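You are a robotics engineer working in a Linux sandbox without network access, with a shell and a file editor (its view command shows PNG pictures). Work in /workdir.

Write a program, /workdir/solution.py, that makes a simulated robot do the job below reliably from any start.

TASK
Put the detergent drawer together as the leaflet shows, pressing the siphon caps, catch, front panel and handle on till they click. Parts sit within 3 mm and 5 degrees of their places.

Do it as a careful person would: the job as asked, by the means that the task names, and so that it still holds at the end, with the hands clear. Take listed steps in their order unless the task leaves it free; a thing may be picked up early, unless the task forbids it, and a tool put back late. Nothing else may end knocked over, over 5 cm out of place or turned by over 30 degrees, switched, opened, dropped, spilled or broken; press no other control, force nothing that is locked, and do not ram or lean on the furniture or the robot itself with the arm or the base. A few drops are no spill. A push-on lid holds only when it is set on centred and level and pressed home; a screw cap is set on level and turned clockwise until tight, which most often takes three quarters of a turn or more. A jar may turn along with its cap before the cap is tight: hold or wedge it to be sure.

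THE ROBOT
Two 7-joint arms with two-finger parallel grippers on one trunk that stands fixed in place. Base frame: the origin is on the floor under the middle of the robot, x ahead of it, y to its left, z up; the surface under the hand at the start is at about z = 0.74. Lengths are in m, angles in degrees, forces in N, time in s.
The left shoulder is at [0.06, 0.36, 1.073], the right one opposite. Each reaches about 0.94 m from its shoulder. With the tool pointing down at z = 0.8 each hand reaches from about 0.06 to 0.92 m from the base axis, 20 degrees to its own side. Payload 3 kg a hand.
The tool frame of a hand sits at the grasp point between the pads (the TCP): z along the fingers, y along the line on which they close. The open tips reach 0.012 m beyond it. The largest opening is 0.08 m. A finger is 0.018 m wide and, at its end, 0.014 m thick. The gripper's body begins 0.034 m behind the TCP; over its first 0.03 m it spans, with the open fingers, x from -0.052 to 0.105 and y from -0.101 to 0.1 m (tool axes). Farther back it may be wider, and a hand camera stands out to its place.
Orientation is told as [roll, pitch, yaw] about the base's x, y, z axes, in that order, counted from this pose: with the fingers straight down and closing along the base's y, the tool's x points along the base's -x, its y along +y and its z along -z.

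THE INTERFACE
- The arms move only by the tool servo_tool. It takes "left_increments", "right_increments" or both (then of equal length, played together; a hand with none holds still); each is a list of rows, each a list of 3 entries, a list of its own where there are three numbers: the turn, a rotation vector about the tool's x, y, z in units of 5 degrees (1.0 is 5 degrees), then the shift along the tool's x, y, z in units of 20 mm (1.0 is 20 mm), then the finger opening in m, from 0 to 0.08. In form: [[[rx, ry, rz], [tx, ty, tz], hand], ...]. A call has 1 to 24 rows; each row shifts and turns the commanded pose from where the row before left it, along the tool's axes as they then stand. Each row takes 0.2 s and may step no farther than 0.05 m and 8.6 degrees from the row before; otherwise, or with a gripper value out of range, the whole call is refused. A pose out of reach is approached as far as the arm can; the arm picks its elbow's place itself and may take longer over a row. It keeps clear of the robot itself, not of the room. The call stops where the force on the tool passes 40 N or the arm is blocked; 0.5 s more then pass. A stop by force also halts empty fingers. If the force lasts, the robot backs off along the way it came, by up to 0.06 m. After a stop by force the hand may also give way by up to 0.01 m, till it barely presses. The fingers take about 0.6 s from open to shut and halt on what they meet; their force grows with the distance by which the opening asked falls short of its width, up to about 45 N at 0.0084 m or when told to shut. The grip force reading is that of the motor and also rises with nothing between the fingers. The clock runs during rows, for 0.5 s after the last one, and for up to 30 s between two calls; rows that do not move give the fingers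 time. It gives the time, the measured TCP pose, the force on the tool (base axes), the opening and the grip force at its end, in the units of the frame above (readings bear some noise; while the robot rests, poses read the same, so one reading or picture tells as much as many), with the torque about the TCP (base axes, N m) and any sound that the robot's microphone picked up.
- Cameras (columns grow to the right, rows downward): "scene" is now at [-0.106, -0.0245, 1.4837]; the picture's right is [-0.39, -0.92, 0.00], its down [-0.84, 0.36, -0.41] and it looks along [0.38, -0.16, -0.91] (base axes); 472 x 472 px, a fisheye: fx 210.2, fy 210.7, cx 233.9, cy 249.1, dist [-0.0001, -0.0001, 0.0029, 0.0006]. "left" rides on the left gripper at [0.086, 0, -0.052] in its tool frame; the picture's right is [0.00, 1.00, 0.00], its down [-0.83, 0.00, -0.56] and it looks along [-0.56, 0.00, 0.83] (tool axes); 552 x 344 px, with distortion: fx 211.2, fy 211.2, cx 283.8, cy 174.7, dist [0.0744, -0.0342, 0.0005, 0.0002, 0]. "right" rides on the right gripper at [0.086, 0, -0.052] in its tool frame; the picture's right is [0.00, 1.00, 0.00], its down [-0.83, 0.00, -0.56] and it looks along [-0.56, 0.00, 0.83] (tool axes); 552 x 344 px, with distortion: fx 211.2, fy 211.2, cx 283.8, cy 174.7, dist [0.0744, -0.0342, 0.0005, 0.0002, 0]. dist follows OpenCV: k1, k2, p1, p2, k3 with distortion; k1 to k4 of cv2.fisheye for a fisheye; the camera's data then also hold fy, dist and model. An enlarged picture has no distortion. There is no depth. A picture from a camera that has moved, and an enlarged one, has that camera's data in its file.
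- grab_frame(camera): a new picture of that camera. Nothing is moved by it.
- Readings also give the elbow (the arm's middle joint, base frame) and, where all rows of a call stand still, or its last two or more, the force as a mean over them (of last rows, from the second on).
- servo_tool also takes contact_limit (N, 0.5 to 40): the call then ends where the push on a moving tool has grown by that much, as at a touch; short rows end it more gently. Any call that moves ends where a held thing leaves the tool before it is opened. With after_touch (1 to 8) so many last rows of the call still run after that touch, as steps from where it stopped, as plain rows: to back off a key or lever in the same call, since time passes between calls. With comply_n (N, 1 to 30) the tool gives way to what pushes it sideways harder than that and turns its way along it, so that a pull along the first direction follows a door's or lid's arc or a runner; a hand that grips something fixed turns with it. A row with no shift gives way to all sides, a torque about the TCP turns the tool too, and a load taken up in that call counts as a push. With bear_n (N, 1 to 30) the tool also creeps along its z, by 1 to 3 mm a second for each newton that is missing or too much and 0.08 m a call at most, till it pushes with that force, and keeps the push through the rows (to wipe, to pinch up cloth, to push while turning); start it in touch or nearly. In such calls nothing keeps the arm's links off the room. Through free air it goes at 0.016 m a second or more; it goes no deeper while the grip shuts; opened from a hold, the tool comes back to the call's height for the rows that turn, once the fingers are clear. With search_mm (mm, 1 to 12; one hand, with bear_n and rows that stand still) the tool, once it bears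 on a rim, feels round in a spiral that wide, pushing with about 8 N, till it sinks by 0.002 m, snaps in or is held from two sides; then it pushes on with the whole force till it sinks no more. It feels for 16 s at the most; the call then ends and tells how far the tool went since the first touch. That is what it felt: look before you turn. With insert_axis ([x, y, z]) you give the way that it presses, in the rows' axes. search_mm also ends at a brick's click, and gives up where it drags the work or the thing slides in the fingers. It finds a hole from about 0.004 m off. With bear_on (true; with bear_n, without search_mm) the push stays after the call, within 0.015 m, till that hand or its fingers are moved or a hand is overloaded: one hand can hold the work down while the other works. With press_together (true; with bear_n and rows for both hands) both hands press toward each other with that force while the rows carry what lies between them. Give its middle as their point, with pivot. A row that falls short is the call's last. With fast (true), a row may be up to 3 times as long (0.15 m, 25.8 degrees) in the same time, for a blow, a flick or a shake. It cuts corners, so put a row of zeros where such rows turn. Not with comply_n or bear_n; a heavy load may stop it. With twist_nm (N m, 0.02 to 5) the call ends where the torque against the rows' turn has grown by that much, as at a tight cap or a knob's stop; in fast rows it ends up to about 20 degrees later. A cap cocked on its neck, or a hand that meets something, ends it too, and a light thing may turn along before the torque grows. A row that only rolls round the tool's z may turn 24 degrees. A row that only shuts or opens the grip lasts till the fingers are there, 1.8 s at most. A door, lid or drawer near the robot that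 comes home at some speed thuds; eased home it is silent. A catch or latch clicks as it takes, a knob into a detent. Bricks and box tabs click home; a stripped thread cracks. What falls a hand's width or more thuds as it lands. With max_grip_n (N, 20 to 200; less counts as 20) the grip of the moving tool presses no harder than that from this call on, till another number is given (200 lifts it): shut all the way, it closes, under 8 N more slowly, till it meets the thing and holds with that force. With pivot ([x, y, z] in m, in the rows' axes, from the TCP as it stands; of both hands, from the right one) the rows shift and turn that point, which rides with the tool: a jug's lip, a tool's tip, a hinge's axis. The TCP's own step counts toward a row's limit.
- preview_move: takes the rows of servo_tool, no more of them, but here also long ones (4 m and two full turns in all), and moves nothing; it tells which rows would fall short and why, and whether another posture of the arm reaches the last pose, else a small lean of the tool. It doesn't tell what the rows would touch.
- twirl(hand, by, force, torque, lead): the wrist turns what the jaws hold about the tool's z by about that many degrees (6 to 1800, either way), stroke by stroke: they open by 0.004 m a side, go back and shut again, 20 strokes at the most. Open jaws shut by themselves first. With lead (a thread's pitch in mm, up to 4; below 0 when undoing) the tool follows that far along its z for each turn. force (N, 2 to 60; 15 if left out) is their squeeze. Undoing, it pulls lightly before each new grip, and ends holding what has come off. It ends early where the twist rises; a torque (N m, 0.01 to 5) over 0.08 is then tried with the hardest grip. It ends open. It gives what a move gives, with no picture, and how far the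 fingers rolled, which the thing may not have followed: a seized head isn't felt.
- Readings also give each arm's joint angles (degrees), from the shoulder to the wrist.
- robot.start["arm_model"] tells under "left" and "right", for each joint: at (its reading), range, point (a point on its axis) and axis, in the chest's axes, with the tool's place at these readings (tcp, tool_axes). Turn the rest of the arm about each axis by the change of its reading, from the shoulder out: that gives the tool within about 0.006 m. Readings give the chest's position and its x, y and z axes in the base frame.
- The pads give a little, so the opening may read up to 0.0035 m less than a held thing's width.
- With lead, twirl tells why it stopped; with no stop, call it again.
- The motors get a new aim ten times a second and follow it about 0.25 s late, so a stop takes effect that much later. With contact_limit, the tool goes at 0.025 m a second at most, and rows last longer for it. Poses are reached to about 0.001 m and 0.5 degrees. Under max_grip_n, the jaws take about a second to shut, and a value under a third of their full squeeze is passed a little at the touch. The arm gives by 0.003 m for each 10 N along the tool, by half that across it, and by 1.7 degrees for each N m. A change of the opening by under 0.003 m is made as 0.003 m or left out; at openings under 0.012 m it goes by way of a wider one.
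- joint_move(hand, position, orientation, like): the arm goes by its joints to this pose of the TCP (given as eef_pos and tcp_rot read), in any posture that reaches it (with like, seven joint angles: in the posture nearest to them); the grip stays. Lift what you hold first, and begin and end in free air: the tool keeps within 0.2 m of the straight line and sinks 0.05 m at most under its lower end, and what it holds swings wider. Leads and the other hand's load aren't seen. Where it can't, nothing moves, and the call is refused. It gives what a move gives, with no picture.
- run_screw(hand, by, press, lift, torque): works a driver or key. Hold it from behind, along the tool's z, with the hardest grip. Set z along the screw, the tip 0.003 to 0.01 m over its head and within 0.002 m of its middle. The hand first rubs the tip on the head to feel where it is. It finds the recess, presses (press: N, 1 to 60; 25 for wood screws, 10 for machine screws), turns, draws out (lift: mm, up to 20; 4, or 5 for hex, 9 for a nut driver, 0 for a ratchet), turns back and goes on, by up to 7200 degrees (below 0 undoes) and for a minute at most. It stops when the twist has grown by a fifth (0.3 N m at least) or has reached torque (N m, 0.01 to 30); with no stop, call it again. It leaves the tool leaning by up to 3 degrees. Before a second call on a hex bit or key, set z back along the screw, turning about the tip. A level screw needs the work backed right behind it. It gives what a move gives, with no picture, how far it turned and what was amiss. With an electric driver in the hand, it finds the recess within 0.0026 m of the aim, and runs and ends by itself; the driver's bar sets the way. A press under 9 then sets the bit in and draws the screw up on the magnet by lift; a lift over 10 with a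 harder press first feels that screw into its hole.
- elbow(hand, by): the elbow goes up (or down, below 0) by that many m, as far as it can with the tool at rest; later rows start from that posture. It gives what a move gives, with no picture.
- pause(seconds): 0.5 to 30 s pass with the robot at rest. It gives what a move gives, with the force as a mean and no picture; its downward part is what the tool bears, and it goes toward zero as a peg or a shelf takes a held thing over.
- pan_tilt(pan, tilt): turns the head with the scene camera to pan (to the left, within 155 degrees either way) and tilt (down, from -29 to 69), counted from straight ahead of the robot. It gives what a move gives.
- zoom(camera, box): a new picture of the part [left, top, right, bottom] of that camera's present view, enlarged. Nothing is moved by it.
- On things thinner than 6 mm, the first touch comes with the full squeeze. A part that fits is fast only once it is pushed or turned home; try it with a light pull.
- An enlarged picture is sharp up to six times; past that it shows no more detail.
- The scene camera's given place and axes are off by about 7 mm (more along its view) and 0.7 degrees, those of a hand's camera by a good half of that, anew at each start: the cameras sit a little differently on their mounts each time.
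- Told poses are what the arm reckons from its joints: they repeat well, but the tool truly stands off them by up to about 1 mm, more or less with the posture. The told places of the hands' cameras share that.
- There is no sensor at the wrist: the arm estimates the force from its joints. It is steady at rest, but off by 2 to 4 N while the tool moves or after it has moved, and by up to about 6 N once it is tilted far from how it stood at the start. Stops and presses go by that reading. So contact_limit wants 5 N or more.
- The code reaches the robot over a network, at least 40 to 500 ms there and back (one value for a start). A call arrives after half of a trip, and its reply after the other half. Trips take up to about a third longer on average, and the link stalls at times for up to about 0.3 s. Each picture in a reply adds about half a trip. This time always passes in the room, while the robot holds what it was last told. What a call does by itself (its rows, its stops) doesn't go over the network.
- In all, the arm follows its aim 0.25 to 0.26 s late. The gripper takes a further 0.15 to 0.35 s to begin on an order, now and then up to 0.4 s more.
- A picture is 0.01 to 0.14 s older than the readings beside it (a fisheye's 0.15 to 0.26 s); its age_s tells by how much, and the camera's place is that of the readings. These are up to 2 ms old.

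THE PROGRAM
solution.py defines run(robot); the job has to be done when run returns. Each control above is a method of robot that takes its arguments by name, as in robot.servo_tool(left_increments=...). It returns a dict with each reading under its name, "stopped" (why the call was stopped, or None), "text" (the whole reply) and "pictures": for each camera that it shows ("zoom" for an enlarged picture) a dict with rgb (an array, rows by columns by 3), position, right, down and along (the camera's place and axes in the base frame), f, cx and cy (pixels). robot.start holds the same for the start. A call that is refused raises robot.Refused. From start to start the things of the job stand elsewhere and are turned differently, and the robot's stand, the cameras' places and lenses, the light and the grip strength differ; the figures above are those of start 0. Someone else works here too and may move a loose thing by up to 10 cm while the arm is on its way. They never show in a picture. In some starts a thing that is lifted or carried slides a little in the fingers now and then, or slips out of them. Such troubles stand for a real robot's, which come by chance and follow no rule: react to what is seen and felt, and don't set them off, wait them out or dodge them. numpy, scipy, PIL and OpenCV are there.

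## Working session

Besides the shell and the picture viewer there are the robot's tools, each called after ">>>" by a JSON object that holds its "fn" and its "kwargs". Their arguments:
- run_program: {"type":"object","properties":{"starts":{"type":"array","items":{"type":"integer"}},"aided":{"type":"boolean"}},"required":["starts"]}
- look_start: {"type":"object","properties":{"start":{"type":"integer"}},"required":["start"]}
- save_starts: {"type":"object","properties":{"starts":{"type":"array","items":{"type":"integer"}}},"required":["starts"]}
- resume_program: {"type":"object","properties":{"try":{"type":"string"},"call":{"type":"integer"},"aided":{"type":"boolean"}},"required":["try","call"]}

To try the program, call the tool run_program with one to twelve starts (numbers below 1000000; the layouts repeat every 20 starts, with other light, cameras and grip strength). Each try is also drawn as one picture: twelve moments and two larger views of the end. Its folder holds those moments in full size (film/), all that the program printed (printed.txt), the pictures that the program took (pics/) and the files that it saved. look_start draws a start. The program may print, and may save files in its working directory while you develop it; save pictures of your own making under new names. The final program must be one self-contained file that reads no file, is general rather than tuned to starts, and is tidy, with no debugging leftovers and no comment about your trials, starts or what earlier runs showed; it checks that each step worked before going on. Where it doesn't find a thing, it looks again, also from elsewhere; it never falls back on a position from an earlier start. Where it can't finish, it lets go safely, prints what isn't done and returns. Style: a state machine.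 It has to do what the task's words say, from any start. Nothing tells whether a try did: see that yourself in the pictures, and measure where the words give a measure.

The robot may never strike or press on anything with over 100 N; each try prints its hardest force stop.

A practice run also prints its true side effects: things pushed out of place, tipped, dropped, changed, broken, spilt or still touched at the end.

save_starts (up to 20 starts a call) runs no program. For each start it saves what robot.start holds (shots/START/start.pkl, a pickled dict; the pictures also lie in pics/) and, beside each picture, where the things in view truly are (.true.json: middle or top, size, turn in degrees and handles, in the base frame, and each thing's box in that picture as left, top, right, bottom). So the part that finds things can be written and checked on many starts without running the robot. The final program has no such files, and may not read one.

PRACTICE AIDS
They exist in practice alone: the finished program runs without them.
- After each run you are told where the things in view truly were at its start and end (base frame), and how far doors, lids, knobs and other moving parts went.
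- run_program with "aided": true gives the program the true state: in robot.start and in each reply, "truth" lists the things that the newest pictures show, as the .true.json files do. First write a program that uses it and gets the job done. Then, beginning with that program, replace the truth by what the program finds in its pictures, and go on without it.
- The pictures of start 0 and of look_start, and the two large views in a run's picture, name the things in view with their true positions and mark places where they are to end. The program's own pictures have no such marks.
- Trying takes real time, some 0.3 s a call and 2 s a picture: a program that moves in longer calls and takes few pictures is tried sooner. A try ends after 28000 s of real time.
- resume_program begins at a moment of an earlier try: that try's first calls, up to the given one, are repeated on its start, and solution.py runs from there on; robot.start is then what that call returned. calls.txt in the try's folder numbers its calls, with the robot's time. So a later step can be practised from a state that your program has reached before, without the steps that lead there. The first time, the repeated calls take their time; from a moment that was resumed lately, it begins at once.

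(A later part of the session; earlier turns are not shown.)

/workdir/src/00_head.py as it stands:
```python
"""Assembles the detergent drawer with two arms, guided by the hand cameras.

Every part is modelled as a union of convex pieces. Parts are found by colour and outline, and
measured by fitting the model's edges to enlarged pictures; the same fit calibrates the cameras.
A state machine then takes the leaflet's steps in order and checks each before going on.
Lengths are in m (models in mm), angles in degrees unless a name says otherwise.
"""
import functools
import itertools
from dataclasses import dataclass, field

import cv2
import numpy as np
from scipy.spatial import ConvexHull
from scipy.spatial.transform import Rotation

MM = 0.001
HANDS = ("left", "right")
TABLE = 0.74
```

```bash
cd /workdir && cat src/20_parts.py src/30_views.py
```

```text
# ---------------------------------------------------------------- the parts

# Colours as (log red/green, log blue/green), counted from white.
WHITE, MAT, WOOD = (0.0, 0.0), (-0.23, -0.15), (0.22, -0.32)
BLUE, TEAL, PURPLE = (-0.6, 0.38), (-0.8, 0.0), (0.22, 0.47)


def slot_ribs(depth_axis, depth, low, high, at=0.0):
    """Two upright ribs with a flared 4 mm slot between them."""
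    half = [(2, low), (5, low), (5, high), (4, high), (2, high - 5)]
    return [prism([(at + side * a, z) for a, z in half], depth_axis, depth) for side in (-1, 1)]


def grip_tab(base, low, high):
    return mirrored([(base, low), (base - 2.3, high - 4), (base - 3.7, high - 1.2), (base - 6.8, high)])


def shell_shape():
    pieces = [box((-77, 77), (-107, 107), (0, 3))]
    pieces += both(box((77, 80), (-105, 105), (0, 50)), "x") + both(box((-75, 75), (107, 110), (0, 50)), "y")
    corner = prism([(75, 107), (77, 105), (80, 105), (79.5, 107.3), (77.3, 109.5), (75, 110)], "z", (0, 50))
    pieces += [p for c in both(corner, "x") for p in both(c, "y")]
    pieces += both(box((80, 83.4), (-90, 107), (30, 34)), "x")
    for side in (-1, 1):
        pieces += slot_ribs("y", (side * 101, side * 107), 3, 48, at=12)
        pieces += slot_ribs("x", (side * 71, side * 77), 3, 48)
        pieces.append(box((side * 50 - 2, side * 50 + 2), (-114, -110), (4, 42)))
        head = mirrored([(7, 4), (7, 38), (4, 44)])
        pieces.append(prism([(side * 50 + a, z) for a, z in head], "y", (-116.6, -113.8)))
        pieces.append(box((side * 16.2 - 36.1, side * 16.2 - 33.9), (103, 107), (20, 48)))
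    for y in (70, -55):
        pieces += [round_piece([(8.5, 3), (8.5, 5)], 45, y, 12), round_piece([(5, 5), (5, 27), (3.5, 31)], 45, y, 12)]
    return Shape(pieces, WHITE, 3.0)


def plate_pieces(half, tab):
    body = mirrored([(half - 3, 0), (half, 4), (half, 43.5), (half - 1.5, 45)])
    return [prism(body, "y", (-1.5, 1.5)), prism(grip_tab(tab, 45, 62), "y", (-1.5, 1.5))]


def panel_shape():
    pieces = [prism(mirrored([(91, 0), (95, 4), (95, 53)]), "y", (-3.5, 3.5))]
    pieces += both(prism([(39.5, 53), (95, 53), (95, 72), (93.8, 74.8), (91, 76), (39.5, 76)], "y", (-3.5, 3.5)), "x")
    for channel in ((40, 47.5), (52.5, 60)):
        pieces += both(box(channel, (3.5, 10.3), (4, 48)), "x")
    return Shape(pieces, WHITE, 3.0)


def insert_shape():
    top = mirrored([(19, -52), (31, -40), (31, 40), (19, 52)])
    pieces = [prism(top, "z", (39, 42)), prism(grip_tab(19.5, 42, 60), "x", (-2, 2))]
    return Shape(pieces + both(box((26.8, 30), (-32, 32), (0, 39)), "x"), PURPLE)


def handle_shape():
    pieces = [box((-46, 46), (12, 14.5), (0, 28)), box((-46, 46), (1.5, 4), (0, 28)), box((-39, 39), (4, 12), (5, 28))]
    pieces += [box((-33, 33), (-14.5, -10.5), (18, 26))] + both(box((37, 41), (-6.5, 1.5), (18, 26)), "x")
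    for bend in ([(33, -14.5), (36, -13.9), (38.7, -12.2), (35.8, -9.3), (33, -10.5)],
                 [(38.7, -12.2), (40.4, -9.5), (41, -6.5), (37, -6.5), (35.8, -9.3)]):
        pieces += both(prism(bend, "z", (18, 26)), "x")
    return Shape(pieces, WHITE)


def catch_shape():
    leg = prism([(3.6, 0), (8, 0), (8, 17), (2, 17), (2, 3.5)], "x", (-14, 14))
    ridge = prism([(-4, 27), (4, 27), (0, 31)], "x", (-8, 8))
    return Shape(both(leg, "y") + [box((-14, 14), (-8, 8), (17, 27)), ridge], TEAL, 1.2)


def holder_shape():
    jaws = []
    for x, y, half, inner, high in ((-58, -55, 24, 2, 24), (57.5, -55, 23, 2, 24), (0, 0, 75, 2, 24), (0, 55, 83, 4, 34)):
        for a, b in itertools.product((-1, 1), repeat=2):
            jaws.append(box((x + a * half - 6, x + a * half + 6), (y + b * inner, y + b * (inner + 5)), (10, high)))
    return Shape([box((-115, 115), (-80, 80), (0, 10))], WOOD, 4.0, unsure=jaws)


SHAPES = {
    "shell": shell_shape(),
    "holder": holder_shape(),
    "long divider": Shape(plate_pieces(106.5, 21) + slot_ribs("y", (-6.5, 6.5), 0, 44), WHITE, 3.0),
    "short divider": Shape(plate_pieces(31, 17), WHITE),
    "flap": Shape(plate_pieces(43, 21.5), BLUE),
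    "cap": Shape([round_piece([(8, 0), (8, 29)], sides=28), round_piece([(10.5, 29), (10.5, 33)], sides=28)], BLUE, 1.5),
    "insert": insert_shape(),
    "catch": catch_shape(),
    "panel": panel_shape(),
    "handle": handle_shape(),
}

# Where the flat parts stand in their holder, in its frame.
IN_HOLDER = {
    "long divider": shift(0, 0, 0.01),
    "short divider": shift(0.0575, -0.055, 0.01),
    "flap": shift(-0.058, -0.055, 0.01),
    "panel": shift(0, 0.055, 0.01),
}


@dataclass(eq=False)
class Body:
    """A shape at a pose in the base frame."""
    shape: Shape
    pose: np.ndarray

    def centre(self):
        return apply(self.pose, self.shape.middle)

    def corners(self):
        return apply(self.pose, self.shape.corners)

    def hides(self, points, eye, margin=-0.15 * MM):
        back = inv(self.pose)
        return self.shape.hides(apply(back, points), apply(back, eye), margin)

    def distance(self, points):
        return self.shape.distance(apply(inv(self.pose), points))


# ---------------------------------------------------------------- pictures and edge fitting

@dataclass(eq=False)
class Lens:
    """What has been learnt about one camera: its mount's error, focal error and colour cast."""
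    error: np.ndarray = field(default_factory=lambda: np.zeros(7))
    cast: np.ndarray = field(default_factory=lambda: np.zeros(2))


LENS_SPREAD = np.array([4 * MM] * 3 + [0.007] * 3 + [0.002])
WOBBLE = np.array([0.4 * MM] * 3 + [0.001] * 3)


def likeness(chroma, colour):
    """From 0 to 1: how well each chroma value fits a colour, which shade makes paler."""
    colour = np.array(colour, np.float32)
    size = float(colour @ colour)
    share = np.clip(chroma @ colour / size, 0.7, 1.8)[..., None] if size > 0.1 else 1.0
    spread = 0.11 + 0.09 * size ** 0.5
    return np.exp(-0.5 * ((chroma - share * colour) ** 2).sum(-1) / spread ** 2)


class View:
    """One picture of a hand camera, with what is needed to project into it."""

    def __init__(self, picture, lens, hidden_by=()):
        self.lens, self.hidden_by, self.wobble = lens, list(hidden_by), np.zeros(6)
        self.rgb = np.asarray(picture["rgb"])
        self.size = np.array(self.rgb.shape[1::-1])
        self.told = shift(*picture["position"])
        axes = np.array([picture["right"], picture["down"], picture["along"]], float).T
        self.told[:3, :3] = Rotation.from_matrix(axes).as_matrix()
        self.f, self.middle = float(picture["f"]), np.array([picture["cx"], picture["cy"]], float)
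        self.bend = tuple(picture.get("dist", (0.0, 0.0))[:2])
        self.smooth = cv2.GaussianBlur(self.rgb.astype(np.float32), (0, 0), 0.8) + 8

    def pose(self):
        return self.told @ twist(self.lens.error[:6] + self.wobble)

    def chroma(self, colours):
        return np.log(colours[..., ::2] / colours[..., 1:2]) - self.lens.cast.astype(np.float32)

    def project(self, points):
        """Pixels and depths of points in the base frame."""
        local = apply(inv(self.pose()), points)
        flat = local[..., :2] / np.maximum(local[..., 2:], 1e-3)
        square = np.minimum((flat ** 2).sum(-1, keepdims=True), 2.2)
        flat = flat * (1 + self.bend[0] * square + self.bend[1] * square ** 2)
        return flat * self.f * (1 + self.lens.error[6]) + self.middle, local[..., 2]

    def inside(self, pixels, margin=0):
        return ((pixels >= margin) & (pixels <= self.size - 1 - margin)).all(-1)

    def sample(self, pixels, image=None):
        pixels = pixels.astype(np.float32)
        image = self.smooth if image is None else image
        return cv2.remap(image, pixels[..., 0], pixels[..., 1], cv2.INTER_LINEAR, borderMode=cv2.BORDER_REPLICATE)


class Trace:
    """A body's visible edge points in one view, each with the picture's edges found across it."""
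    PEAKS = 4

    def __init__(self, view, body, others, reach, most=400):
        self.view, self.body = view, body
        shape, eye = body.shape, view.pose()[:3, 3]
        toward = unit(apply(inv(body.pose), eye) - shape.points)
        facing = np.stack([(shape.one * toward).sum(1), (shape.two * toward).sum(1)], 1)
        rim = (facing > 0).sum(1) == 1
        world = apply(body.pose, shape.points)
        pixels, depth = view.project(world)
        keep = (rim | (shape.sharp & (facing > 0).all(1))) & view.inside(pixels, 4) & (depth > 0.02)
        keep = np.flatnonzero(keep & (np.abs((shape.tangents * toward).sum(1)) < 0.95))
        thinning = max(1.0, len(keep) / (2 * most))
        keep = keep[np.arange(0, len(keep) - 0.5, thinning).astype(int)]
        keep = keep[~body.hides(world[keep], eye)]
        for other in others:
            if other is not body:
                keep = keep[~other.hides(world[keep], eye)]
        for other in view.hidden_by:
            keep = keep[~other.hides(world[keep], eye, 1.5 * MM)]
        self.count, self.index = len(keep), keep
        self.world, self.pixels, self.rim = world[keep], pixels[keep], rim[keep]
        self.scale = view.f / depth[keep]
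        self.length = shape.step * thinning
        if self.count:
            self._search(facing[keep], reach)

    def _search(self, facing, reach):
        view, shape, axes = self.view, self.body.shape, self.body.pose[:3, :3]
        one, two = shape.one[self.index] @ axes.T, shape.two[self.index] @ axes.T
        first = np.where(self.rim, facing[:, 0] > 0, one[:, 2] > two[:, 2])[:, None]
        main, other = np.where(first, one, two), np.where(first, two, one)
        along = view.project(self.world + shape.tangents[self.index] @ axes.T * MM)[0] - self.pixels
        outward = unit(other - main * (main * other).sum(1, keepdims=True))
        normal = unit(along[:, ::-1] * (1, -1))
        side = ((view.project(self.world + outward * MM)[0] - self.pixels) * normal).sum(1, keepdims=True)
        self.normal = np.where(side < 0, -normal, normal)

        span = int(np.clip(reach * np.median(self.scale), 3, 90)) + 4
        across = np.arange(-span, span + 1.0)
        line = self.pixels[:, None] + self.normal[:, None] * across[:, None]
        stride = along * np.where(shape.sharp[self.index], 0.4, 0.2)[:, None] * shape.step / MM
        colours = np.mean([view.sample(line + k * stride[:, None]) for k in (-1, -0.5, 0, 0.5, 1)], 0)
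        slope = colours[:, 2:] - colours[:, :-2]
        steep = np.linalg.norm(slope, axis=2)
        before, here, after = steep[:, 1:-3], steep[:, 2:-2], steep[:, 3:-1]
        peak = (here > before) & (here >= after) & view.inside(line[:, 3:-3], 2)
        offset = across[3:-3] + 0.5 * (after - before) / np.maximum(2 * here - before - after, 1e-6)

        own = likeness(view.chroma(colours), shape.colour)
        darker = np.log(colours[:, 1:-5].sum(2) / colours[:, 5:-1].sum(2))
        lit = (main[:, 2] > 0.7) & (~self.rim | (shape.colour == WHITE))
        contrast = np.where(lit[:, None], np.maximum(darker, -0.15 * darker), 0.8 * np.abs(darker))
        contrast = contrast + self.rim[:, None] * 0.4 * np.maximum(own[:, :-6] - own[:, 6:], 0)
        fitting = np.maximum(own[:, :-6], own[:, 1:-5])
        strength = peak * np.minimum(1, 0.1 + 2 * fitting) * contrast ** 2 / (contrast ** 2 + 0.08 ** 2)
        strength *= 0.5 + 0.5 * contrast / (contrast + 0.25)
        best = np.argsort(-strength, axis=1)[:, :self.PEAKS + span // 12]
        self.strength = np.take_along_axis(strength, best, 1)
        self.offset = np.where(self.strength > 0, np.take_along_axis(offset, best, 1), 1e3)
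        self.noise = np.hypot(0.5, 0.3 * MM * self.scale)

    def gradients(self):
        """Pixels that each edge moves for a step of the body (base axes) and of the lens."""
        camera = self.view.pose()
        local = apply(inv(camera), self.world)
        radial = (self.normal * local[:, :2]).sum(1)
        pull = np.c_[self.normal, -radial / local[:, 2]] * self.scale[:, None]
        force = pull @ camera[:3, :3].T
        by_body = np.c_[force, np.cross(self.world - self.body.centre(), force)]
        return by_body, np.c_[-pull, -np.cross(local, pull), radial * self.scale]

    def matches(self, moved=0.0, slack=0.0):
        """The weight and offset of the best edge near each point, after it has moved by so many pixels."""
        width = np.hypot(self.noise * 1.3, slack * self.scale)[:, None]
        rest = self.offset - np.asarray(moved)[..., None]
        weight = self.strength * np.exp(-0.5 * (rest / width) ** 2)
        total = weight.sum(-1) + 1e-9
        return weight.max(-1), (weight * rest).sum(-1) / total

    def trust(self):
        return min(1.0, self.length / 0.012) / self.noise ** 2


def nudged(body, step):
    """The body's pose after a shift and a turn about its centre, both in base axes."""
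    about = shift(*body.centre())
    return about @ twist(step) @ inv(about) @ body.pose


def offset_from(body, pose):
    """The step that leads from the given pose to the body's."""
    about = shift(*apply(pose, body.shape.middle))
    return untwist(inv(about) @ body.pose @ inv(pose) @ about)


def spread(across, up, tilt, yaw):
    """How far a pose may be off: sideways and upward in mm, tilted and turned in degrees."""
    return np.r_[np.array([across, across, up]) * MM, np.radians([tilt, tilt, yaw])]


def traces_of(body, views, others, reach):
    return [t for t in (Trace(v, body, others, reach) for v in views) if t.count >= 5]


def edge_score(body, views, others=()):
    """The share of the body's visible edges that the pictures show, and their length."""
    traces = traces_of(body, views, others, 1.5 * MM)
    length = sum(t.count * t.length for t in traces)
    return sum(t.matches()[0].sum() * t.length for t in traces) / max(length, 1e-6), length


def fit(body, views, doubt, others=(), tries=40):
    """Moves the body to where its edges suit the views best, within the doubt. Returns the edge score."""
    start = body.pose.copy()
    reach = 2 * (doubt[:3].max() + doubt[3:].max() * body.shape.radius * 0.7)
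    random = np.random.default_rng(0)
    for count, slacks in ((tries, np.geomspace(max(reach / 5, 0.4 * MM), 0.3 * MM, 9)), (1, (0.6 * MM, 0.3 * MM, 0, 0)), (1, (0, 0))):
        traces = traces_of(body, views, others, reach if count > 1 else 2.5 * MM)
        if not traces:
            return 0.0
        slopes = [t.gradients()[0] * doubt for t in traces]
        done = offset_from(body, start) / doubt
        steps = random.normal(size=(count, 6)) * (np.arange(count) > 0)[:, None]
        for slack in slacks:
            normal, target, gain = np.tile(np.eye(6), (count, 1, 1)), -(done + steps), 0.0
            for trace, slope in zip(traces, slopes):
                weight, rest = trace.matches(steps @ slope.T, slack)
                gain = gain + weight.sum(1) * trace.length / 0.012
                weight = weight * trace.trust()
                normal += (weight @ (slope[:, :, None] * slope[:, None]).reshape(-1, 36)).reshape(-1, 6, 6)
                target += (weight * rest) @ slope
            steps = steps + np.linalg.solve(normal, target[..., None])[..., 0]
        best = np.argmax(gain - 0.05 * ((done + steps) ** 2).sum(1))
        body.pose = nudged(body, steps[best] * doubt)
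    return edge_score(body, views, others)[0]


def adjust(doubts, views, others=(), slacks=(3 * MM, 2 * MM, 1 * MM, 0.5 * MM, 0, 0)):
    """Fits the bodies and the lenses together. Each view may stand off its told place a little."""
    bodies, lenses = list(doubts), list(dict.fromkeys(v.lens for v in views))
    starts = [b.pose.copy() for b in bodies]
    scales = np.concatenate([doubts[b] for b in bodies] + [LENS_SPREAD] * len(lenses) + [WOBBLE] * len(views))
    at_lens = 6 * len(bodies)
    at_view = at_lens + 7 * len(lenses)
    for slack in slacks:
        done = np.concatenate([offset_from(b, s) for b, s in zip(bodies, starts)] + [k.error for k in lenses]
                              + [v.wobble for v in views]) / scales
        traces, slopes = [], []
        for i, body in enumerate(bodies):
            for trace in traces_of(body, views, list(others) + bodies, 2.5 * slack + 2 * MM):
                by_body, by_lens = trace.gradients()
                j, k = at_lens + 7 * lenses.index(trace.view.lens), at_view + 6 * views.index(trace.view)
                slope = np.zeros((trace.count, len(scales)))
                slope[:, 6 * i:6 * i + 6], slope[:, j:j + 7], slope[:, k:k + 6] = by_body, by_lens, by_lens[:, :6]
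                traces.append(trace)
                slopes.append(slope * scales)
        step = np.zeros(len(scales))
        for _ in range(5):
            normal, target = np.eye(len(scales)), -(done + step)
            for trace, slope in zip(traces, slopes):
                weight, rest = trace.matches(slope @ step, slack)
                normal += slope.T @ (slope * (weight * trace.trust())[:, None])
                target += slope.T @ (weight * trace.trust() * rest)
            step += np.linalg.solve(normal, target)
        step *= scales
        for i, body in enumerate(bodies):
            body.pose = nudged(body, step[6 * i:6 * i + 6])
        for i, lens in enumerate(lenses):
            lens.error = lens.error + step[at_lens + 7 * i:at_lens + 7 * i + 7]
        for i, view in enumerate(views):
            view.wobble = view.wobble + step[at_view + 6 * i:at_view + 6 * i + 6]
```

```bash
cd /workdir && cat src/40_arms.py dev/core.py dev/fake.py dev/meas.py dev/xlib.py
```

```text
# ---------------------------------------------------------------- the arms

DOWN = turn("y", 180)
CAMERA_IN_TOOL = np.array([0.086, 0.0, -0.052])
OPEN = 0.08
CRUISE = TABLE + 0.17


def tool_pose(position, yaw, pitch=0.0):
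    return shift(*position) @ turn("z", yaw) @ DOWN @ turn("y", pitch)


@functools.cache
def hand_shape(opening_mm):
    """Fingers, gripper, camera and wrist in the tool frame."""
    g = opening_mm / 2
    tip = box((-9.5, 9.5), (g, g + 14), (-5, 12.3))
    shank = prism([(g + 6, -5), (g + 14, -5), (g + 25, -23), (g + 25, -34), (g + 10, -34), (g + 10, -20)], "x", (-10.5, 10.5))
    palm = prism(mirrored([(20, -34), (32, -70), (32, -105)]), "y", (-103, 103))
    camera = prism([(76, -60), (94, -46), (114, -72), (96, -87)], "y", (-21, 21))
    bracket = prism([(88, -66), (88, -80), (30, -102), (30, -86)], "y", (-10, 10))
    plug = box((-53, -28), (-22, 22), (-88, -41))
    wrist = round_piece([(48, -105), (48, -260)], sides=8)
    return Shape(both(tip, "y") + both(shank, "y") + [palm, camera, bracket, plug, wrist], step=8.0)


def hand_body(pose, opening):
    return Body(hand_shape(round(opening / MM)), pose)


def clearance(body, others, limit=0.03):
    """About how far the body stays from the others, told up to the limit."""
    least, centre = limit, body.centre()
    for other in others:
        if np.linalg.norm(other.centre() - centre) - other.shape.radius - body.shape.radius < least:
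            for a, b in ((body.shape, other.shape), (other.shape, body.shape)):
                relative = inv(other.pose) @ body.pose if a is body.shape else inv(body.pose) @ other.pose
                points = apply(relative, a.outline)
                points = points[((points > b.low - least) & (points < b.high + least)).all(1)]
                if len(points):
                    least = min(least, b.distance(points).min())
            if least < 0:
                break
    return least


class Arm:
    """One arm: its readings, its kinematics and its basic moves."""

    def __init__(self, rig, name):
        self.rig, self.name, self.lens = rig, name, Lens()
        self.side = 1 if name == "left" else -1
        model, chest = rig.readings["arm_model"][name], np.array(rig.readings["chest position"])
        self.axes, self.joint_points = unit(np.array(model["axis"])), np.array(model["point"]) + chest
        self.rest, self.limits = np.radians(model["at"]), np.array(model["range"])
        self.rest_tool = shift(*(model["tcp"] + chest))
        self.rest_tool[:3, :3] = np.array(model["tool_axes"]).T
        self.shoulder = self.joint_points[0]
        self.parking = tool_pose((0.42, 0.5 * self.side, 1.05), 0)
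        self.aim, self.opening = self.pose, OPEN

    def reading(self, what):
        return np.array(self.rig.readings[f"{self.name}_{what}"], float)

    @property
    def pose(self):
        pose = shift(*self.reading("eef_pos"))
        pose[:3, :3] = Rotation.from_euler("xyz", self.reading("tcp_rot"), degrees=True).as_matrix() @ DOWN[:3, :3]
        return pose

    @property
    def width(self):
        return float(self.reading("grip_width"))

    def hand(self):
        return hand_body(self.pose, self.width)

    def bearing(self, point):
        return np.degrees(np.arctan2(point[..., 1] - self.shoulder[1], point[..., 0] - self.shoulder[0]))

    def distance_to(self, point):
        return np.linalg.norm((np.asarray(point) - self.shoulder)[..., :2], axis=-1)

    def lean_and_yaw(self, poses):
        """Splits orientations into a lean (rotation vector) and a yaw counted the way the wrist can turn."""
        along = poses[..., :3, 2]
        axis = np.stack([along[..., 1], -along[..., 0], 0 * along[..., 0]], -1)
        lean = unit(axis) * np.arccos(np.clip(-along[..., 2:], -1, 1))
        ahead = Rotation.from_rotvec(-lean).apply(-poses[..., :3, 0])
        lowest = self.bearing(poses[..., :3, 3]) - 45 * self.side - 180
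        return lean, (np.degrees(np.arctan2(ahead[..., 1], ahead[..., 0])) - lowest) % 360 + lowest

    def _chain(self, joints):
        rotation, position = np.tile(np.eye(3), (len(joints), 1, 1)), np.zeros((len(joints), 3))
        axes, points = [], []
        for axis, point, angle in zip(self.axes, self.joint_points, (joints - self.rest).T):
            axes.append(rotation @ axis)
            points.append(rotation @ point + position)
            cross = np.cross(np.eye(3), axis)
            angle = angle[:, None, None]
            rotation = rotation @ (np.eye(3) + np.sin(angle) * cross + (1 - np.cos(angle)) * (cross @ cross))
            position = points[-1] - rotation @ point
        tip = rotation @ self.rest_tool[:3, 3] + position
        return tip, rotation @ self.rest_tool[:3, :3], np.stack(axes, 1), np.stack(points, 1)

    def solve(self, poses):
        """Joint angles with the elbow up for each pose, and a strain that grows toward the arm's limits."""
        poses = np.asarray(poses).reshape(-1, 4, 4)
        bearing = self.bearing(poses[:, :3, 3])
        joints = np.tile([0.0, 15, 0, 120, 0, 45, 0], (len(poses), 1))
        joints[:, 0], joints[:, 6] = -self.side * bearing, self.side * (self.lean_and_yaw(poses)[1] - bearing)
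        joints, ease = np.radians(joints), np.array([1, 1, 0.1, 1, 1, 1, 1])
        low, high = np.radians(np.maximum(self.limits[:, 0], [-180, -180, -180, 30, -180, -180, -360])), np.radians(self.limits[:, 1])
        for _ in range(22):
            tip, rotation, axes, points = self._chain(joints)
            miss = np.c_[poses[:, :3, 3] - tip, 0.1 * np.cross(rotation, poses[:, :3, :3], axis=1).sum(2)]
            slope = np.concatenate([np.cross(axes, tip[:, None] - points), 0.2 * axes], 2) * ease[:, None]
            square = slope.transpose(0, 2, 1) @ slope + 2e-4 * np.eye(6)
            step = (slope @ np.linalg.solve(square, miss[..., None]))[..., 0] * ease
            joints = np.clip(joints + step / np.maximum(1, np.abs(step).max(1, keepdims=True) / 0.4), low, high)
        joints = np.degrees(joints)
        easy = np.array([[-120, 120], [-60, 75], [-90, 90], [58, 155], [-85, 85], [18, 150], [-185, 95]])
        beyond = np.maximum(np.maximum(easy[:, 0] - joints, joints - easy[:, 1]), 0)
        strain = ((beyond / 12) ** 2).sum(1)
        return joints, np.where(np.linalg.norm(miss, axis=1) < 1.5 * MM, strain, np.inf)

    def links(self, joints):
        """Points along the upper arm, forearm and wrist at these joint angles."""
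        tip, rotation, _, points = self._chain(np.radians(np.atleast_2d(joints)))
        elbow, wrist = points[:, 3], points[:, 5]
        line = [self.shoulder * 0.5 + elbow * 0.5] + [elbow * (1 - s) + wrist * s for s in (0, 0.33, 0.66, 1)]
        return np.stack(line + [tip - rotation[:, :, 2] * back for back in (0.2, 0.13)], 1)

    def between(self, start, goal, step=0.045, angle=8.0):
        """Poses from start to goal along a straight line, the goal included."""
        (lean_a, yaw_a), (lean_b, yaw_b) = self.lean_and_yaw(start), self.lean_and_yaw(goal)
        distance, direct = gap(start, goal)
        if direct < 10:
            yaw_b = yaw_a + (yaw_b - yaw_a + 180) % 360 - 180
        swing = np.hypot(yaw_b - yaw_a, np.degrees(np.linalg.norm(lean_b - lean_a))) * 1.05
        count = max(1, int(np.ceil(max(distance / step, swing / angle))))
        return [twist(np.r_[start[:3, 3] + (goal - start)[:3, 3] * s, lean_a + (lean_b - lean_a) * s])
                @ turn("z", yaw_a + (yaw_b - yaw_a) * s) @ DOWN for s in np.arange(1, count + 1) / count]

    def play(self, poses, **options):
        """Sends the poses as rows. Returns why they were stopped, or None."""
        for first in range(0, len(poses), 24):
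            rows = []
            for pose in poses[first:first + 24]:
                step = untwist(inv(self.aim) @ pose)
                rows.append([(np.degrees(step[3:]) / 5).tolist(), (step[:3] / 0.02).tolist(), float(self.opening)])
                self.aim = pose
            stopped = self.rig.call("servo_tool", **{f"{self.name}_increments": rows}, **options)["stopped"]
            distance, angle = gap(self.aim, self.pose)
            if not stopped and (distance > 0.012 or angle > 5):
                stopped = "fell short"
            if stopped:
                self.aim = self.pose
                return stopped
        return None

    def glide(self, *goals, step=0.045, settle=1, **options):
        poses = [self.aim]
        for goal in goals:
            poses += self.between(poses[-1], goal, step)
        return self.play(poses[1:] + [poses[-1]] * settle, **options)

    def home_in(self, goal):
        """A short move that also makes up for the servo's small misses."""
        aim = goal
        for _ in range(4):
            self.glide(aim, step=0.01, settle=2)
            distance, angle = gap(goal, self.pose)
            if distance < 0.45 * MM and angle < 0.3:
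                break
            aim = self.aim @ twist(0.6 * untwist(inv(self.pose) @ goal))

    def grip(self, opening):
        self.opening = float(np.clip(opening, 0, OPEN))
        self.play([self.aim] * 2)

    def tidy_posture(self, pose=None):
        """Goes by the joints to the easy posture for the pose, if the arm has drifted far from it."""
        pose = self.aim if pose is None else pose
        joints, strain = self.solve(pose)
        if np.isfinite(strain[0]) and np.abs(joints[0] - self.reading("joint angles")).max() > 25:
            angles = Rotation.from_matrix(pose[:3, :3] @ DOWN[:3, :3]).as_euler("xyz", degrees=True)
            try:
                self.rig.call("joint_move", hand=self.name, position=pose[:3, 3].tolist(),
                              orientation=angles.tolist(), like=joints[0].tolist())
                self.aim = pose if gap(pose, self.pose)[0] < 3 * MM else self.pose
            except self.rig.robot.Refused:
                pass

    def look(self, points=None):
        """A new view: the whole picture, or enlarged so that it just holds the points."""
        hands = [arm.hand() for arm in self.rig.arms]
        if points is not None:
            whole = View(self.rig.robot.start["pictures"][self.name], self.lens)
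            whole.told = self.pose @ self.rig.mounts[self.name] @ whole.told
            pixels = np.clip(whole.project(points)[0], 0, whole.size)
            size = whole.size * np.clip(((np.ptp(pixels, axis=0) + 6) / whole.size).max(), 1 / 6, 1)
            corner = np.clip((pixels.min(0) + pixels.max(0) - size) / 2, 0, whole.size - size)
            if size[0] < 0.92 * whole.size[0]:
                frame = np.round(np.r_[corner, corner + size]).astype(int).tolist()
                return View(self.rig.call("zoom", camera=self.name, box=frame)["pictures"]["zoom"], self.lens, hands)
        return View(self.rig.call("grab_frame", camera=self.name)["pictures"][self.name], self.lens, hands)


class Rig:
    """The robot: its latest readings, its two arms and the clicks that it has heard."""

    def __init__(self, robot):
        self.robot, self.readings, self.clicks = robot, dict(robot.start), 0
        self.arms = [Arm(self, name) for name in HANDS]
        self.mounts = {arm.name: inv(arm.pose) for arm in self.arms}

    def call(self, control, **arguments):
        reply = getattr(self.robot, control)(**arguments)
        self.readings.update(reply)
        self.clicks += "click" in reply["text"].lower()
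        return reply

    def other(self, arm):
        return self.arms[1 - self.arms.index(arm)]
import pickle,glob,time,sys,os,json
for _f in sorted(glob.glob('/workdir/src/[0-8]*.py')): exec(compile(open(_f).read(),_f,'exec'))
np.set_printoptions(precision=2,suppress=True,linewidth=200)
def overlay(view,bodies,scale=1,label=''):
    im=cv2.resize(view.rgb,None,fx=scale,fy=scale,interpolation=cv2.INTER_CUBIC)
    for b in bodies:
        t=Trace(view,b,bodies,1.5*MM,most=3000)
        if not t.count: continue
        w,_=t.matches()
        for p,a in zip(t.pixels,w):
            x,y=np.round((p+0.5)*scale-0.5).astype(int); im[y:y+1+(scale>1.2),x:x+2]=(0,255,0) if a>0.3 else (255,0,0)
    cv2.putText(im,label,(3,12),0,0.45,(255,255,0),1)
    return im
def pack(ims,out,W=1660):
    rows=[[]];w=0
    for i in ims:
        if w+i.shape[1]>W and rows[-1]: rows.append([]);w=0
        rows[-1].append(i);w+=i.shape[1]
    H=sum(max(i.shape[0] for i in r) for r in rows); W=max(sum(i.shape[1] for i in r) for r in rows); M=np.zeros((H,W,3),np.uint8);y=0
    for r in rows:
        x=0
        for i in r: M[y:y+i.shape[0],x:x+i.shape[1]]=i;x+=i.shape[1]
        y+=max(i.shape[0] for i in r)
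    cv2.imwrite(out,M[...,::-1])
def show(T):
    return '[%.1f %.1f %.1f | %.2f %.2f %.2f]'%(*(T[:3,3]*1000),*Rotation.from_matrix(T[:3,:3]).as_euler('xyz',degrees=True))
exec(open('/workdir/dev/core.py').read())
class FakeRobot:
    class Refused(Exception): pass
    def __init__(s,n): s.start=pickle.load(open(f'/workdir/shots/{n}/start.pkl','rb'))
def truth(n):
    out={}
    for c in('scene','left','right'):
        for t in json.load(open(f'/workdir/shots/{n}/pics/000_{c}.true.json'))['things']:
            out[(t['name'],tuple(t['centre']))]=t
    return list(out.values())
import pickle,numpy as np,cv2,sys
from scipy.optimize import least_squares
exec(open('/workdir/src/00_head.py').read()); exec(open('/workdir/src/10_geometry.py').read())
def load(f):
    pic,st,tr=pickle.load(open(f,'rb'))
    T=np.eye(4); T[:3,:3]=np.array([pic['right'],pic['down'],pic['along']]).T; T[:3,3]=pic['position']
    U,_,V=np.linalg.svd(T[:3,:3]); T[:3,:3]=U@V
    return pic,T
def proj(pic,T,P,fs=0):
    q=apply(inv(T),P); return q[...,:2]/q[...,2:]*pic['f']*(1+fs)+[pic['cx'],pic['cy']]
def rect(f,M,O,axes,c,ur,vr,res=0.1,grid=5,gain=True):
    """rectify picture f on the plane axes (e.g. 'xy') at third coord c, in the frame O; mm"""
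    pic,T=load(f); T=T@twist(M)
    u=np.arange(ur[0],ur[1],res); v=np.arange(vr[1],vr[0],-res); U,V=np.meshgrid(u,v)
    P=np.full(U.shape+(3,),float(c)); P[...,'xyz'.index(axes[0])]=U; P[...,'xyz'.index(axes[1])]=V
    uv=proj(pic,T,apply(O,P*MM),M[6] if len(M)>6 else 0).astype(np.float32)
    im=cv2.remap(pic['rgb'],uv[...,0],uv[...,1],cv2.INTER_CUBIC)
    if gain: im=np.clip(im*(235./np.percentile(im,99.5)),0,255).astype(np.uint8)
    o=im.copy()
    for a in range(int(np.ceil(ur[0]/grid))*grid,int(ur[1]),grid):
        x=int(round((a-ur[0])/res)); cv2.line(o,(x,0),(x,o.shape[0]),(255,0,0),1)
    for a in range(int(np.ceil(vr[0]/grid))*grid,int(vr[1]),grid):
        y=int(round((vr[1]-a)/res)); cv2.line(o,(0,y),(o.shape[1],y),(255,0,0),1)
    im=cv2.addWeighted(im,0.75,o,0.25,0)
    for a in range(int(np.ceil(ur[0]/grid))*grid,int(ur[1]),grid):
        cv2.putText(im,str(a),(int((a-ur[0])/res)-6,im.shape[0]-3),0,0.35,(255,255,0),1)
    for a in range(int(np.ceil(vr[0]/grid))*grid,int(vr[1]),grid):
        cv2.putText(im,str(a),(1,int((vr[1]-a)/res)+3),0,0.35,(255,255,0),1)
    cv2.putText(im,f.split('/')[-1][:-4]+' %s@%g'%(axes,c),(25,12),0,0.45,(0,255,255),1)
    return im
def pack(ims,out,W=1500):
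    rows=[[]];w=0
    for i in ims:
        if w+i.shape[1]>W and rows[-1]: rows.append([]);w=0
        rows[-1].append(i);w+=i.shape[1]+4
    H=sum(max(i.shape[0] for i in r)+4 for r in rows); W=max(sum(i.shape[1]+4 for i in r) for r in rows); M=np.zeros((H,W,3),np.uint8);y=0
    for r in rows:
        x=0
        for i in r: M[y:y+i.shape[0],x:x+i.shape[1]]=i;x+=i.shape[1]+4
        y+=max(i.shape[0] for i in r)+4
    cv2.imwrite(out,M[...,::-1])
import numpy as np, os, pickle, time
from scipy.spatial.transform import Rotation as Rot
R0=np.diag([-1.,1,-1])
def rpy2R(r): return Rot.from_euler('xyz',r,degrees=True).as_matrix()@R0
def R2rpy(R): return Rot.from_matrix(R@R0).as_euler('xyz',degrees=True)
class B:
    def __init__(s,robot):
        s.r=robot; s.st=dict(robot.start); s.g={h:s.st[h+'_grip_width'] for h in('left','right')}; s.n=0
    def up(s,o):
        s.st.update(o); return o
    def pose(s,h): return np.array(s.st[h+'_eef_pos']),rpy2R(s.st[h+'_tcp_rot'])
    def rows(s,h,p,R,g=None,step=0.045,ang=8):
        p0,Ra=s.pose(h)
        if g is not None: s.g[h]=g
        rv=Rot.from_matrix(Ra.T@R).as_rotvec()
        n=max(1,int(np.ceil(max(np.linalg.norm(p-p0)/step,np.degrees(np.linalg.norm(rv))/ang))))
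        out=[];Rc=Ra
        for i in range(n):
            out.append([(np.degrees(rv)/n/5).tolist(),(Rc.T@(p-p0)/n/0.02).tolist(),s.g[h]])
            Rc=Rc@Rot.from_rotvec(rv/n).as_matrix()
        return out
    def move(s,h,p,R=None,g=None,step=0.045,**k):
        p=np.array(p,float)
        if R is None: R=s.pose(h)[1]
        R=np.array(R,float)
        if R.shape==(3,): R=rpy2R(R)
        rows=s.rows(h,p,R,g,step)
        for i in range(0,len(rows),24):
            o=s.up(s.r.servo_tool(**{h+'_increments':rows[i:i+24]},**k))
            if o['stopped']: print('stopped',o['stopped']);break
        return o
    def save(s,name,pic,extra=None):
        pickle.dump((pic,{k:v for k,v in s.st.items() if k!='pictures'},extra),open(name+'.pkl','wb'))
    def project(s,h,P):
        p,R=s.pose(h); c=s.r.start['pictures'][h]
        p0=np.array(s.r.start[h+'_eef_pos']);Ra=rpy2R(s.r.start[h+'_tcp_rot'])
        C=p+R@Ra.T@(np.array(c['position'])-p0); M=R@Ra.T@np.array([c['right'],c['down'],c['along']]).T
        q=(np.atleast_2d(P)-C)@M; x=q[:,:2]/q[:,2:]; r2=(x**2).sum(1,keepdims=True); d=c['dist']
        x=x*(1+d[0]*r2+d[1]*r2**2)
        return x*c['f']+[c['cx'],c['cy']], q[:,2]
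    def zoomat(s,h,P,z,name=None):
        uv,_=s.project(h,P); u,v=uv[0]; w=552/z/2; hh=344/z/2
        u=np.clip(u,w,552-w); v=np.clip(v,hh,344-hh)
        o=s.r.zoom(camera=h,box=[int(u-w),int(v-hh),int(u+w),int(v+hh)])
        s.up(o)
        if name: s.save(name,o['pictures']['zoom'],o.get('truth'))
        return o['pictures']['zoom']
    def grab(s,h,name=None):
        o=s.up(s.r.grab_frame(camera=h))
        if name: s.save(name,o['pictures'][h],o.get('truth'))
        return o['pictures'][h]
    def lookat(s,h,P,dist,yaw,pitch=0,roll=0,off=0,**k):
        R=rpy2R([0,0,yaw])@Rot.from_euler('yx',[pitch,roll],degrees=True).as_matrix()
        a=np.radians(34.2-off); d=R@np.array([-np.sin(a),0,np.cos(a)])
        p=np.array(P)-d*dist-R@np.array([0.086,0,-0.052])
        o=s.move(h,p,R,**k)
        e=np.linalg.norm(s.pose(h)[0]-p)
        if e>0.003: print('short',e,p)
```

```bash
cd /workdir && ls start0/pics shots/1 shots/1/pics runs runs/005_start1 pics && cat shots/1/pics/000_scene.true.json | head -150 && cat dev/mont.py dev/cal1.py
```

```text
pics:

runs:
002_start1
003_start1
004_start1
005_start1
006_start1

runs/005_start1:
B0.pkl
B1.pkl
B2.pkl
B3.pkl
B4.pkl
B5.pkl
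B6.pkl
B7.pkl
C0.pkl
C1.pkl
FPf.pkl
FPt.pkl
H0.pkl
H1.pkl
H2.pkl
H3.pkl
H4.pkl
H5.pkl
I0.pkl
I1.pkl
I2.pkl
I3.pkl
I4.pkl
I5.pkl
K0.pkl
K1.pkl
K2.pkl
K3.pkl
K4.pkl
K5.pkl
LDf.pkl
LDt.pkl
LFf.pkl
LFt.pkl
SDf.pkl
SDt.pkl
S_front.pkl
S_t0.pkl
S_t1.pkl
S_t2.pkl
S_t3.pkl
S_t4.pkl
S_t5.pkl
S_t6.pkl
S_top.pkl
S_y-70.pkl
S_y70.pkl
calls.txt
film
film.png
pics
printed.txt
solution.py

shots/1:
pics
start.pkl

shots/1/pics:
000_left.json
000_left.png
000_left.true.json
000_right.json
000_right.png
000_right.true.json
000_scene.json
000_scene.png
000_scene.true.json

start0/pics:
000_left.json
000_left.png
000_right.json
000_right.png
000_scene.json
000_scene.png
{"time_s": 0.0, "things": [{"name": "drawer shell", "centre": [0.546, -0.047, 0.765], "size": [0.167, 0.227, 0.05], "yaw": -92.0, "tilt": 0, "foot_top_z": [0.74, 0.79], "box": [202, 249, 240, 295]}, {"name": "long divider", "centre": [0.578, 0.221, 0.781], "size": [0.013, 0.213, 0.062], "yaw": -15.0, "tilt": 0, "foot_top_z": [0.75, 0.812], "box": [143, 265, 186, 276]}, {"name": "short divider", "centre": [0.51, 0.18, 0.781], "size": [0.062, 0.003, 0.062], "yaw": -105.0, "tilt": 0, "foot_top_z": [0.75, 0.812], "box": [164, 275, 179, 286]}, {"name": "liquid flap", "centre": [0.541, 0.291, 0.781], "size": [0.086, 0.003, 0.062], "yaw": -105.0, "tilt": 0, "foot_top_z": [0.75, 0.812], "box": [140, 272, 158, 282]}, {"name": "softener insert", "centre": [0.587, -0.227, 0.77], "size": [0.062, 0.104, 0.06], "yaw": -108.0, "tilt": 0, "foot_top_z": [0.74, 0.8], "box": [249, 249, 263, 268]}, {"name": "siphon cap", "centre": [0.542, -0.309, 0.756], "size": [0.021, 0.021, 0.033], "yaw": -77.0, "tilt": 0, "foot_top_z": [0.74, 0.773]}, {"name": "siphon cap", "centre": [0.477, -0.235, 0.756], "size": [0.021, 0.021, 0.033], "yaw": -81.0, "tilt":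 0, "foot_top_z": [0.74, 0.773]}, {"name": "stop catch", "centre": [0.499, -0.39, 0.755], "size": [0.028, 0.016, 0.031], "yaw": -56.0, "tilt": 0, "foot_top_z": [0.74, 0.771]}, {"name": "front panel", "centre": [0.635, 0.205, 0.788], "size": [0.19, 0.014, 0.076], "yaw": -105.0, "tilt": 0, "foot_top_z": [0.75, 0.826], "box": [147, 253, 186, 268]}, {"name": "pull handle", "centre": [0.593, -0.348, 0.754], "size": [0.092, 0.029, 0.028], "yaw": -85.0, "tilt": 0, "foot_top_z": [0.74, 0.768], "box": [270, 253, 287, 261]}, {"name": "slotted holder", "centre": [0.578, 0.221, 0.757], "size": [0.23, 0.16, 0.034], "yaw": -105.0, "tilt": 0, "foot_top_z": [0.74, 0.774], "box": [138, 260, 192, 292]}]}import sys,pickle,numpy as np
from PIL import Image,ImageDraw
# usage: mont.py out cols scale rot files...
out,cols,scale,rot=sys.argv[1],int(sys.argv[2]),float(sys.argv[3]),int(sys.argv[4])
ims=[]
for f in sys.argv[5:]:
    im=Image.fromarray(pickle.load(open(f,'rb'))[0]['rgb']) if f.endswith('pkl') else Image.open(f).convert('RGB')
    if rot: im=im.rotate(rot,expand=True)
    im=im.resize((int(im.width*scale),int(im.height*scale)),Image.LANCZOS)
    ImageDraw.Draw(im).text((3,3),f.split('/')[-1],fill=(255,255,0))
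    ims.append(im)
w=max(i.width for i in ims);h=max(i.height for i in ims)
M=Image.new('RGB',(w*cols,h*((len(ims)+cols-1)//cols)))
for k,i in enumerate(ims): M.paste(i,(k%cols*w,k//cols*h))
M.save(out)
exec(open('/workdir/dev/core.py').read())
d='/workdir/runs/005_start1/'
L={h:Lens() for h in HANDS}
st=pickle.load(open('/workdir/shots/1/start.pkl','rb'))
for h in HANDS:
    v=View(st['pictures'][h],L[h]); c=v.chroma(v.smooth); m=(c[...,0]<-0.12)&(c[...,1]<0); L[h].cast=np.median(c[m],0)-MAT
V={}
for f in glob.glob(d+'*.pkl'):
    n=os.path.basename(f)[:-4]; h='left' if n[0] in 'BLF' or n.startswith('SD') else 'right'
    V[n]=View(pickle.load(open(f,'rb'))[0],L[h])
B={'shell':on_table(0.546,-0.047,-92)@shift(0,0.0035,0),'holder':on_table(0.578,0.221,-105),'insert':on_table(0.587,-0.227,-108),'handle':on_table(0.593,-0.348,-85),'catch':on_table(0.499,-0.39,-56),'cap':on_table(0.542,-0.309,-77)}
for k,T in IN_HOLDER.items(): B[k]=B['holder']@T
B={k:Body(SHAPES[k],T) for k,T in B.items()}
P0={k:b.pose.copy() for k,b in B.items()}
t=time.time()
adjust({b:spread(1,0.05 if k not in IN_HOLDER else .2,0.05 if k not in IN_HOLDER else 1,1) for k,b in B.items()},list(V.values()))
print(time.time()-t)
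for h in HANDS: print(h,L[h].error*1000,L[h].cast)
for k,b in B.items(): print(k,show(inv(P0[k])@b.pose),edge_score(b,list(V.values()),list(B.values())), show(inv(B['holder'].pose)@b.pose) if k in IN_HOLDER else '')
pickle.dump(({h:L[h].error for h in HANDS},{k:b.pose for k,b in B.items()}),open('/workdir/dev/cal2.pkl','wb'))
if len(sys.argv)>1: pack([overlay(V[n],list(B.values()),1,n) for n in sys.argv[1:]],'/tmp/a.png')
for n in sorted(V): print(n.ljust(8),V[n].wobble*1000, end='\n' if sorted(V).index(n)%2 else '  ')
```

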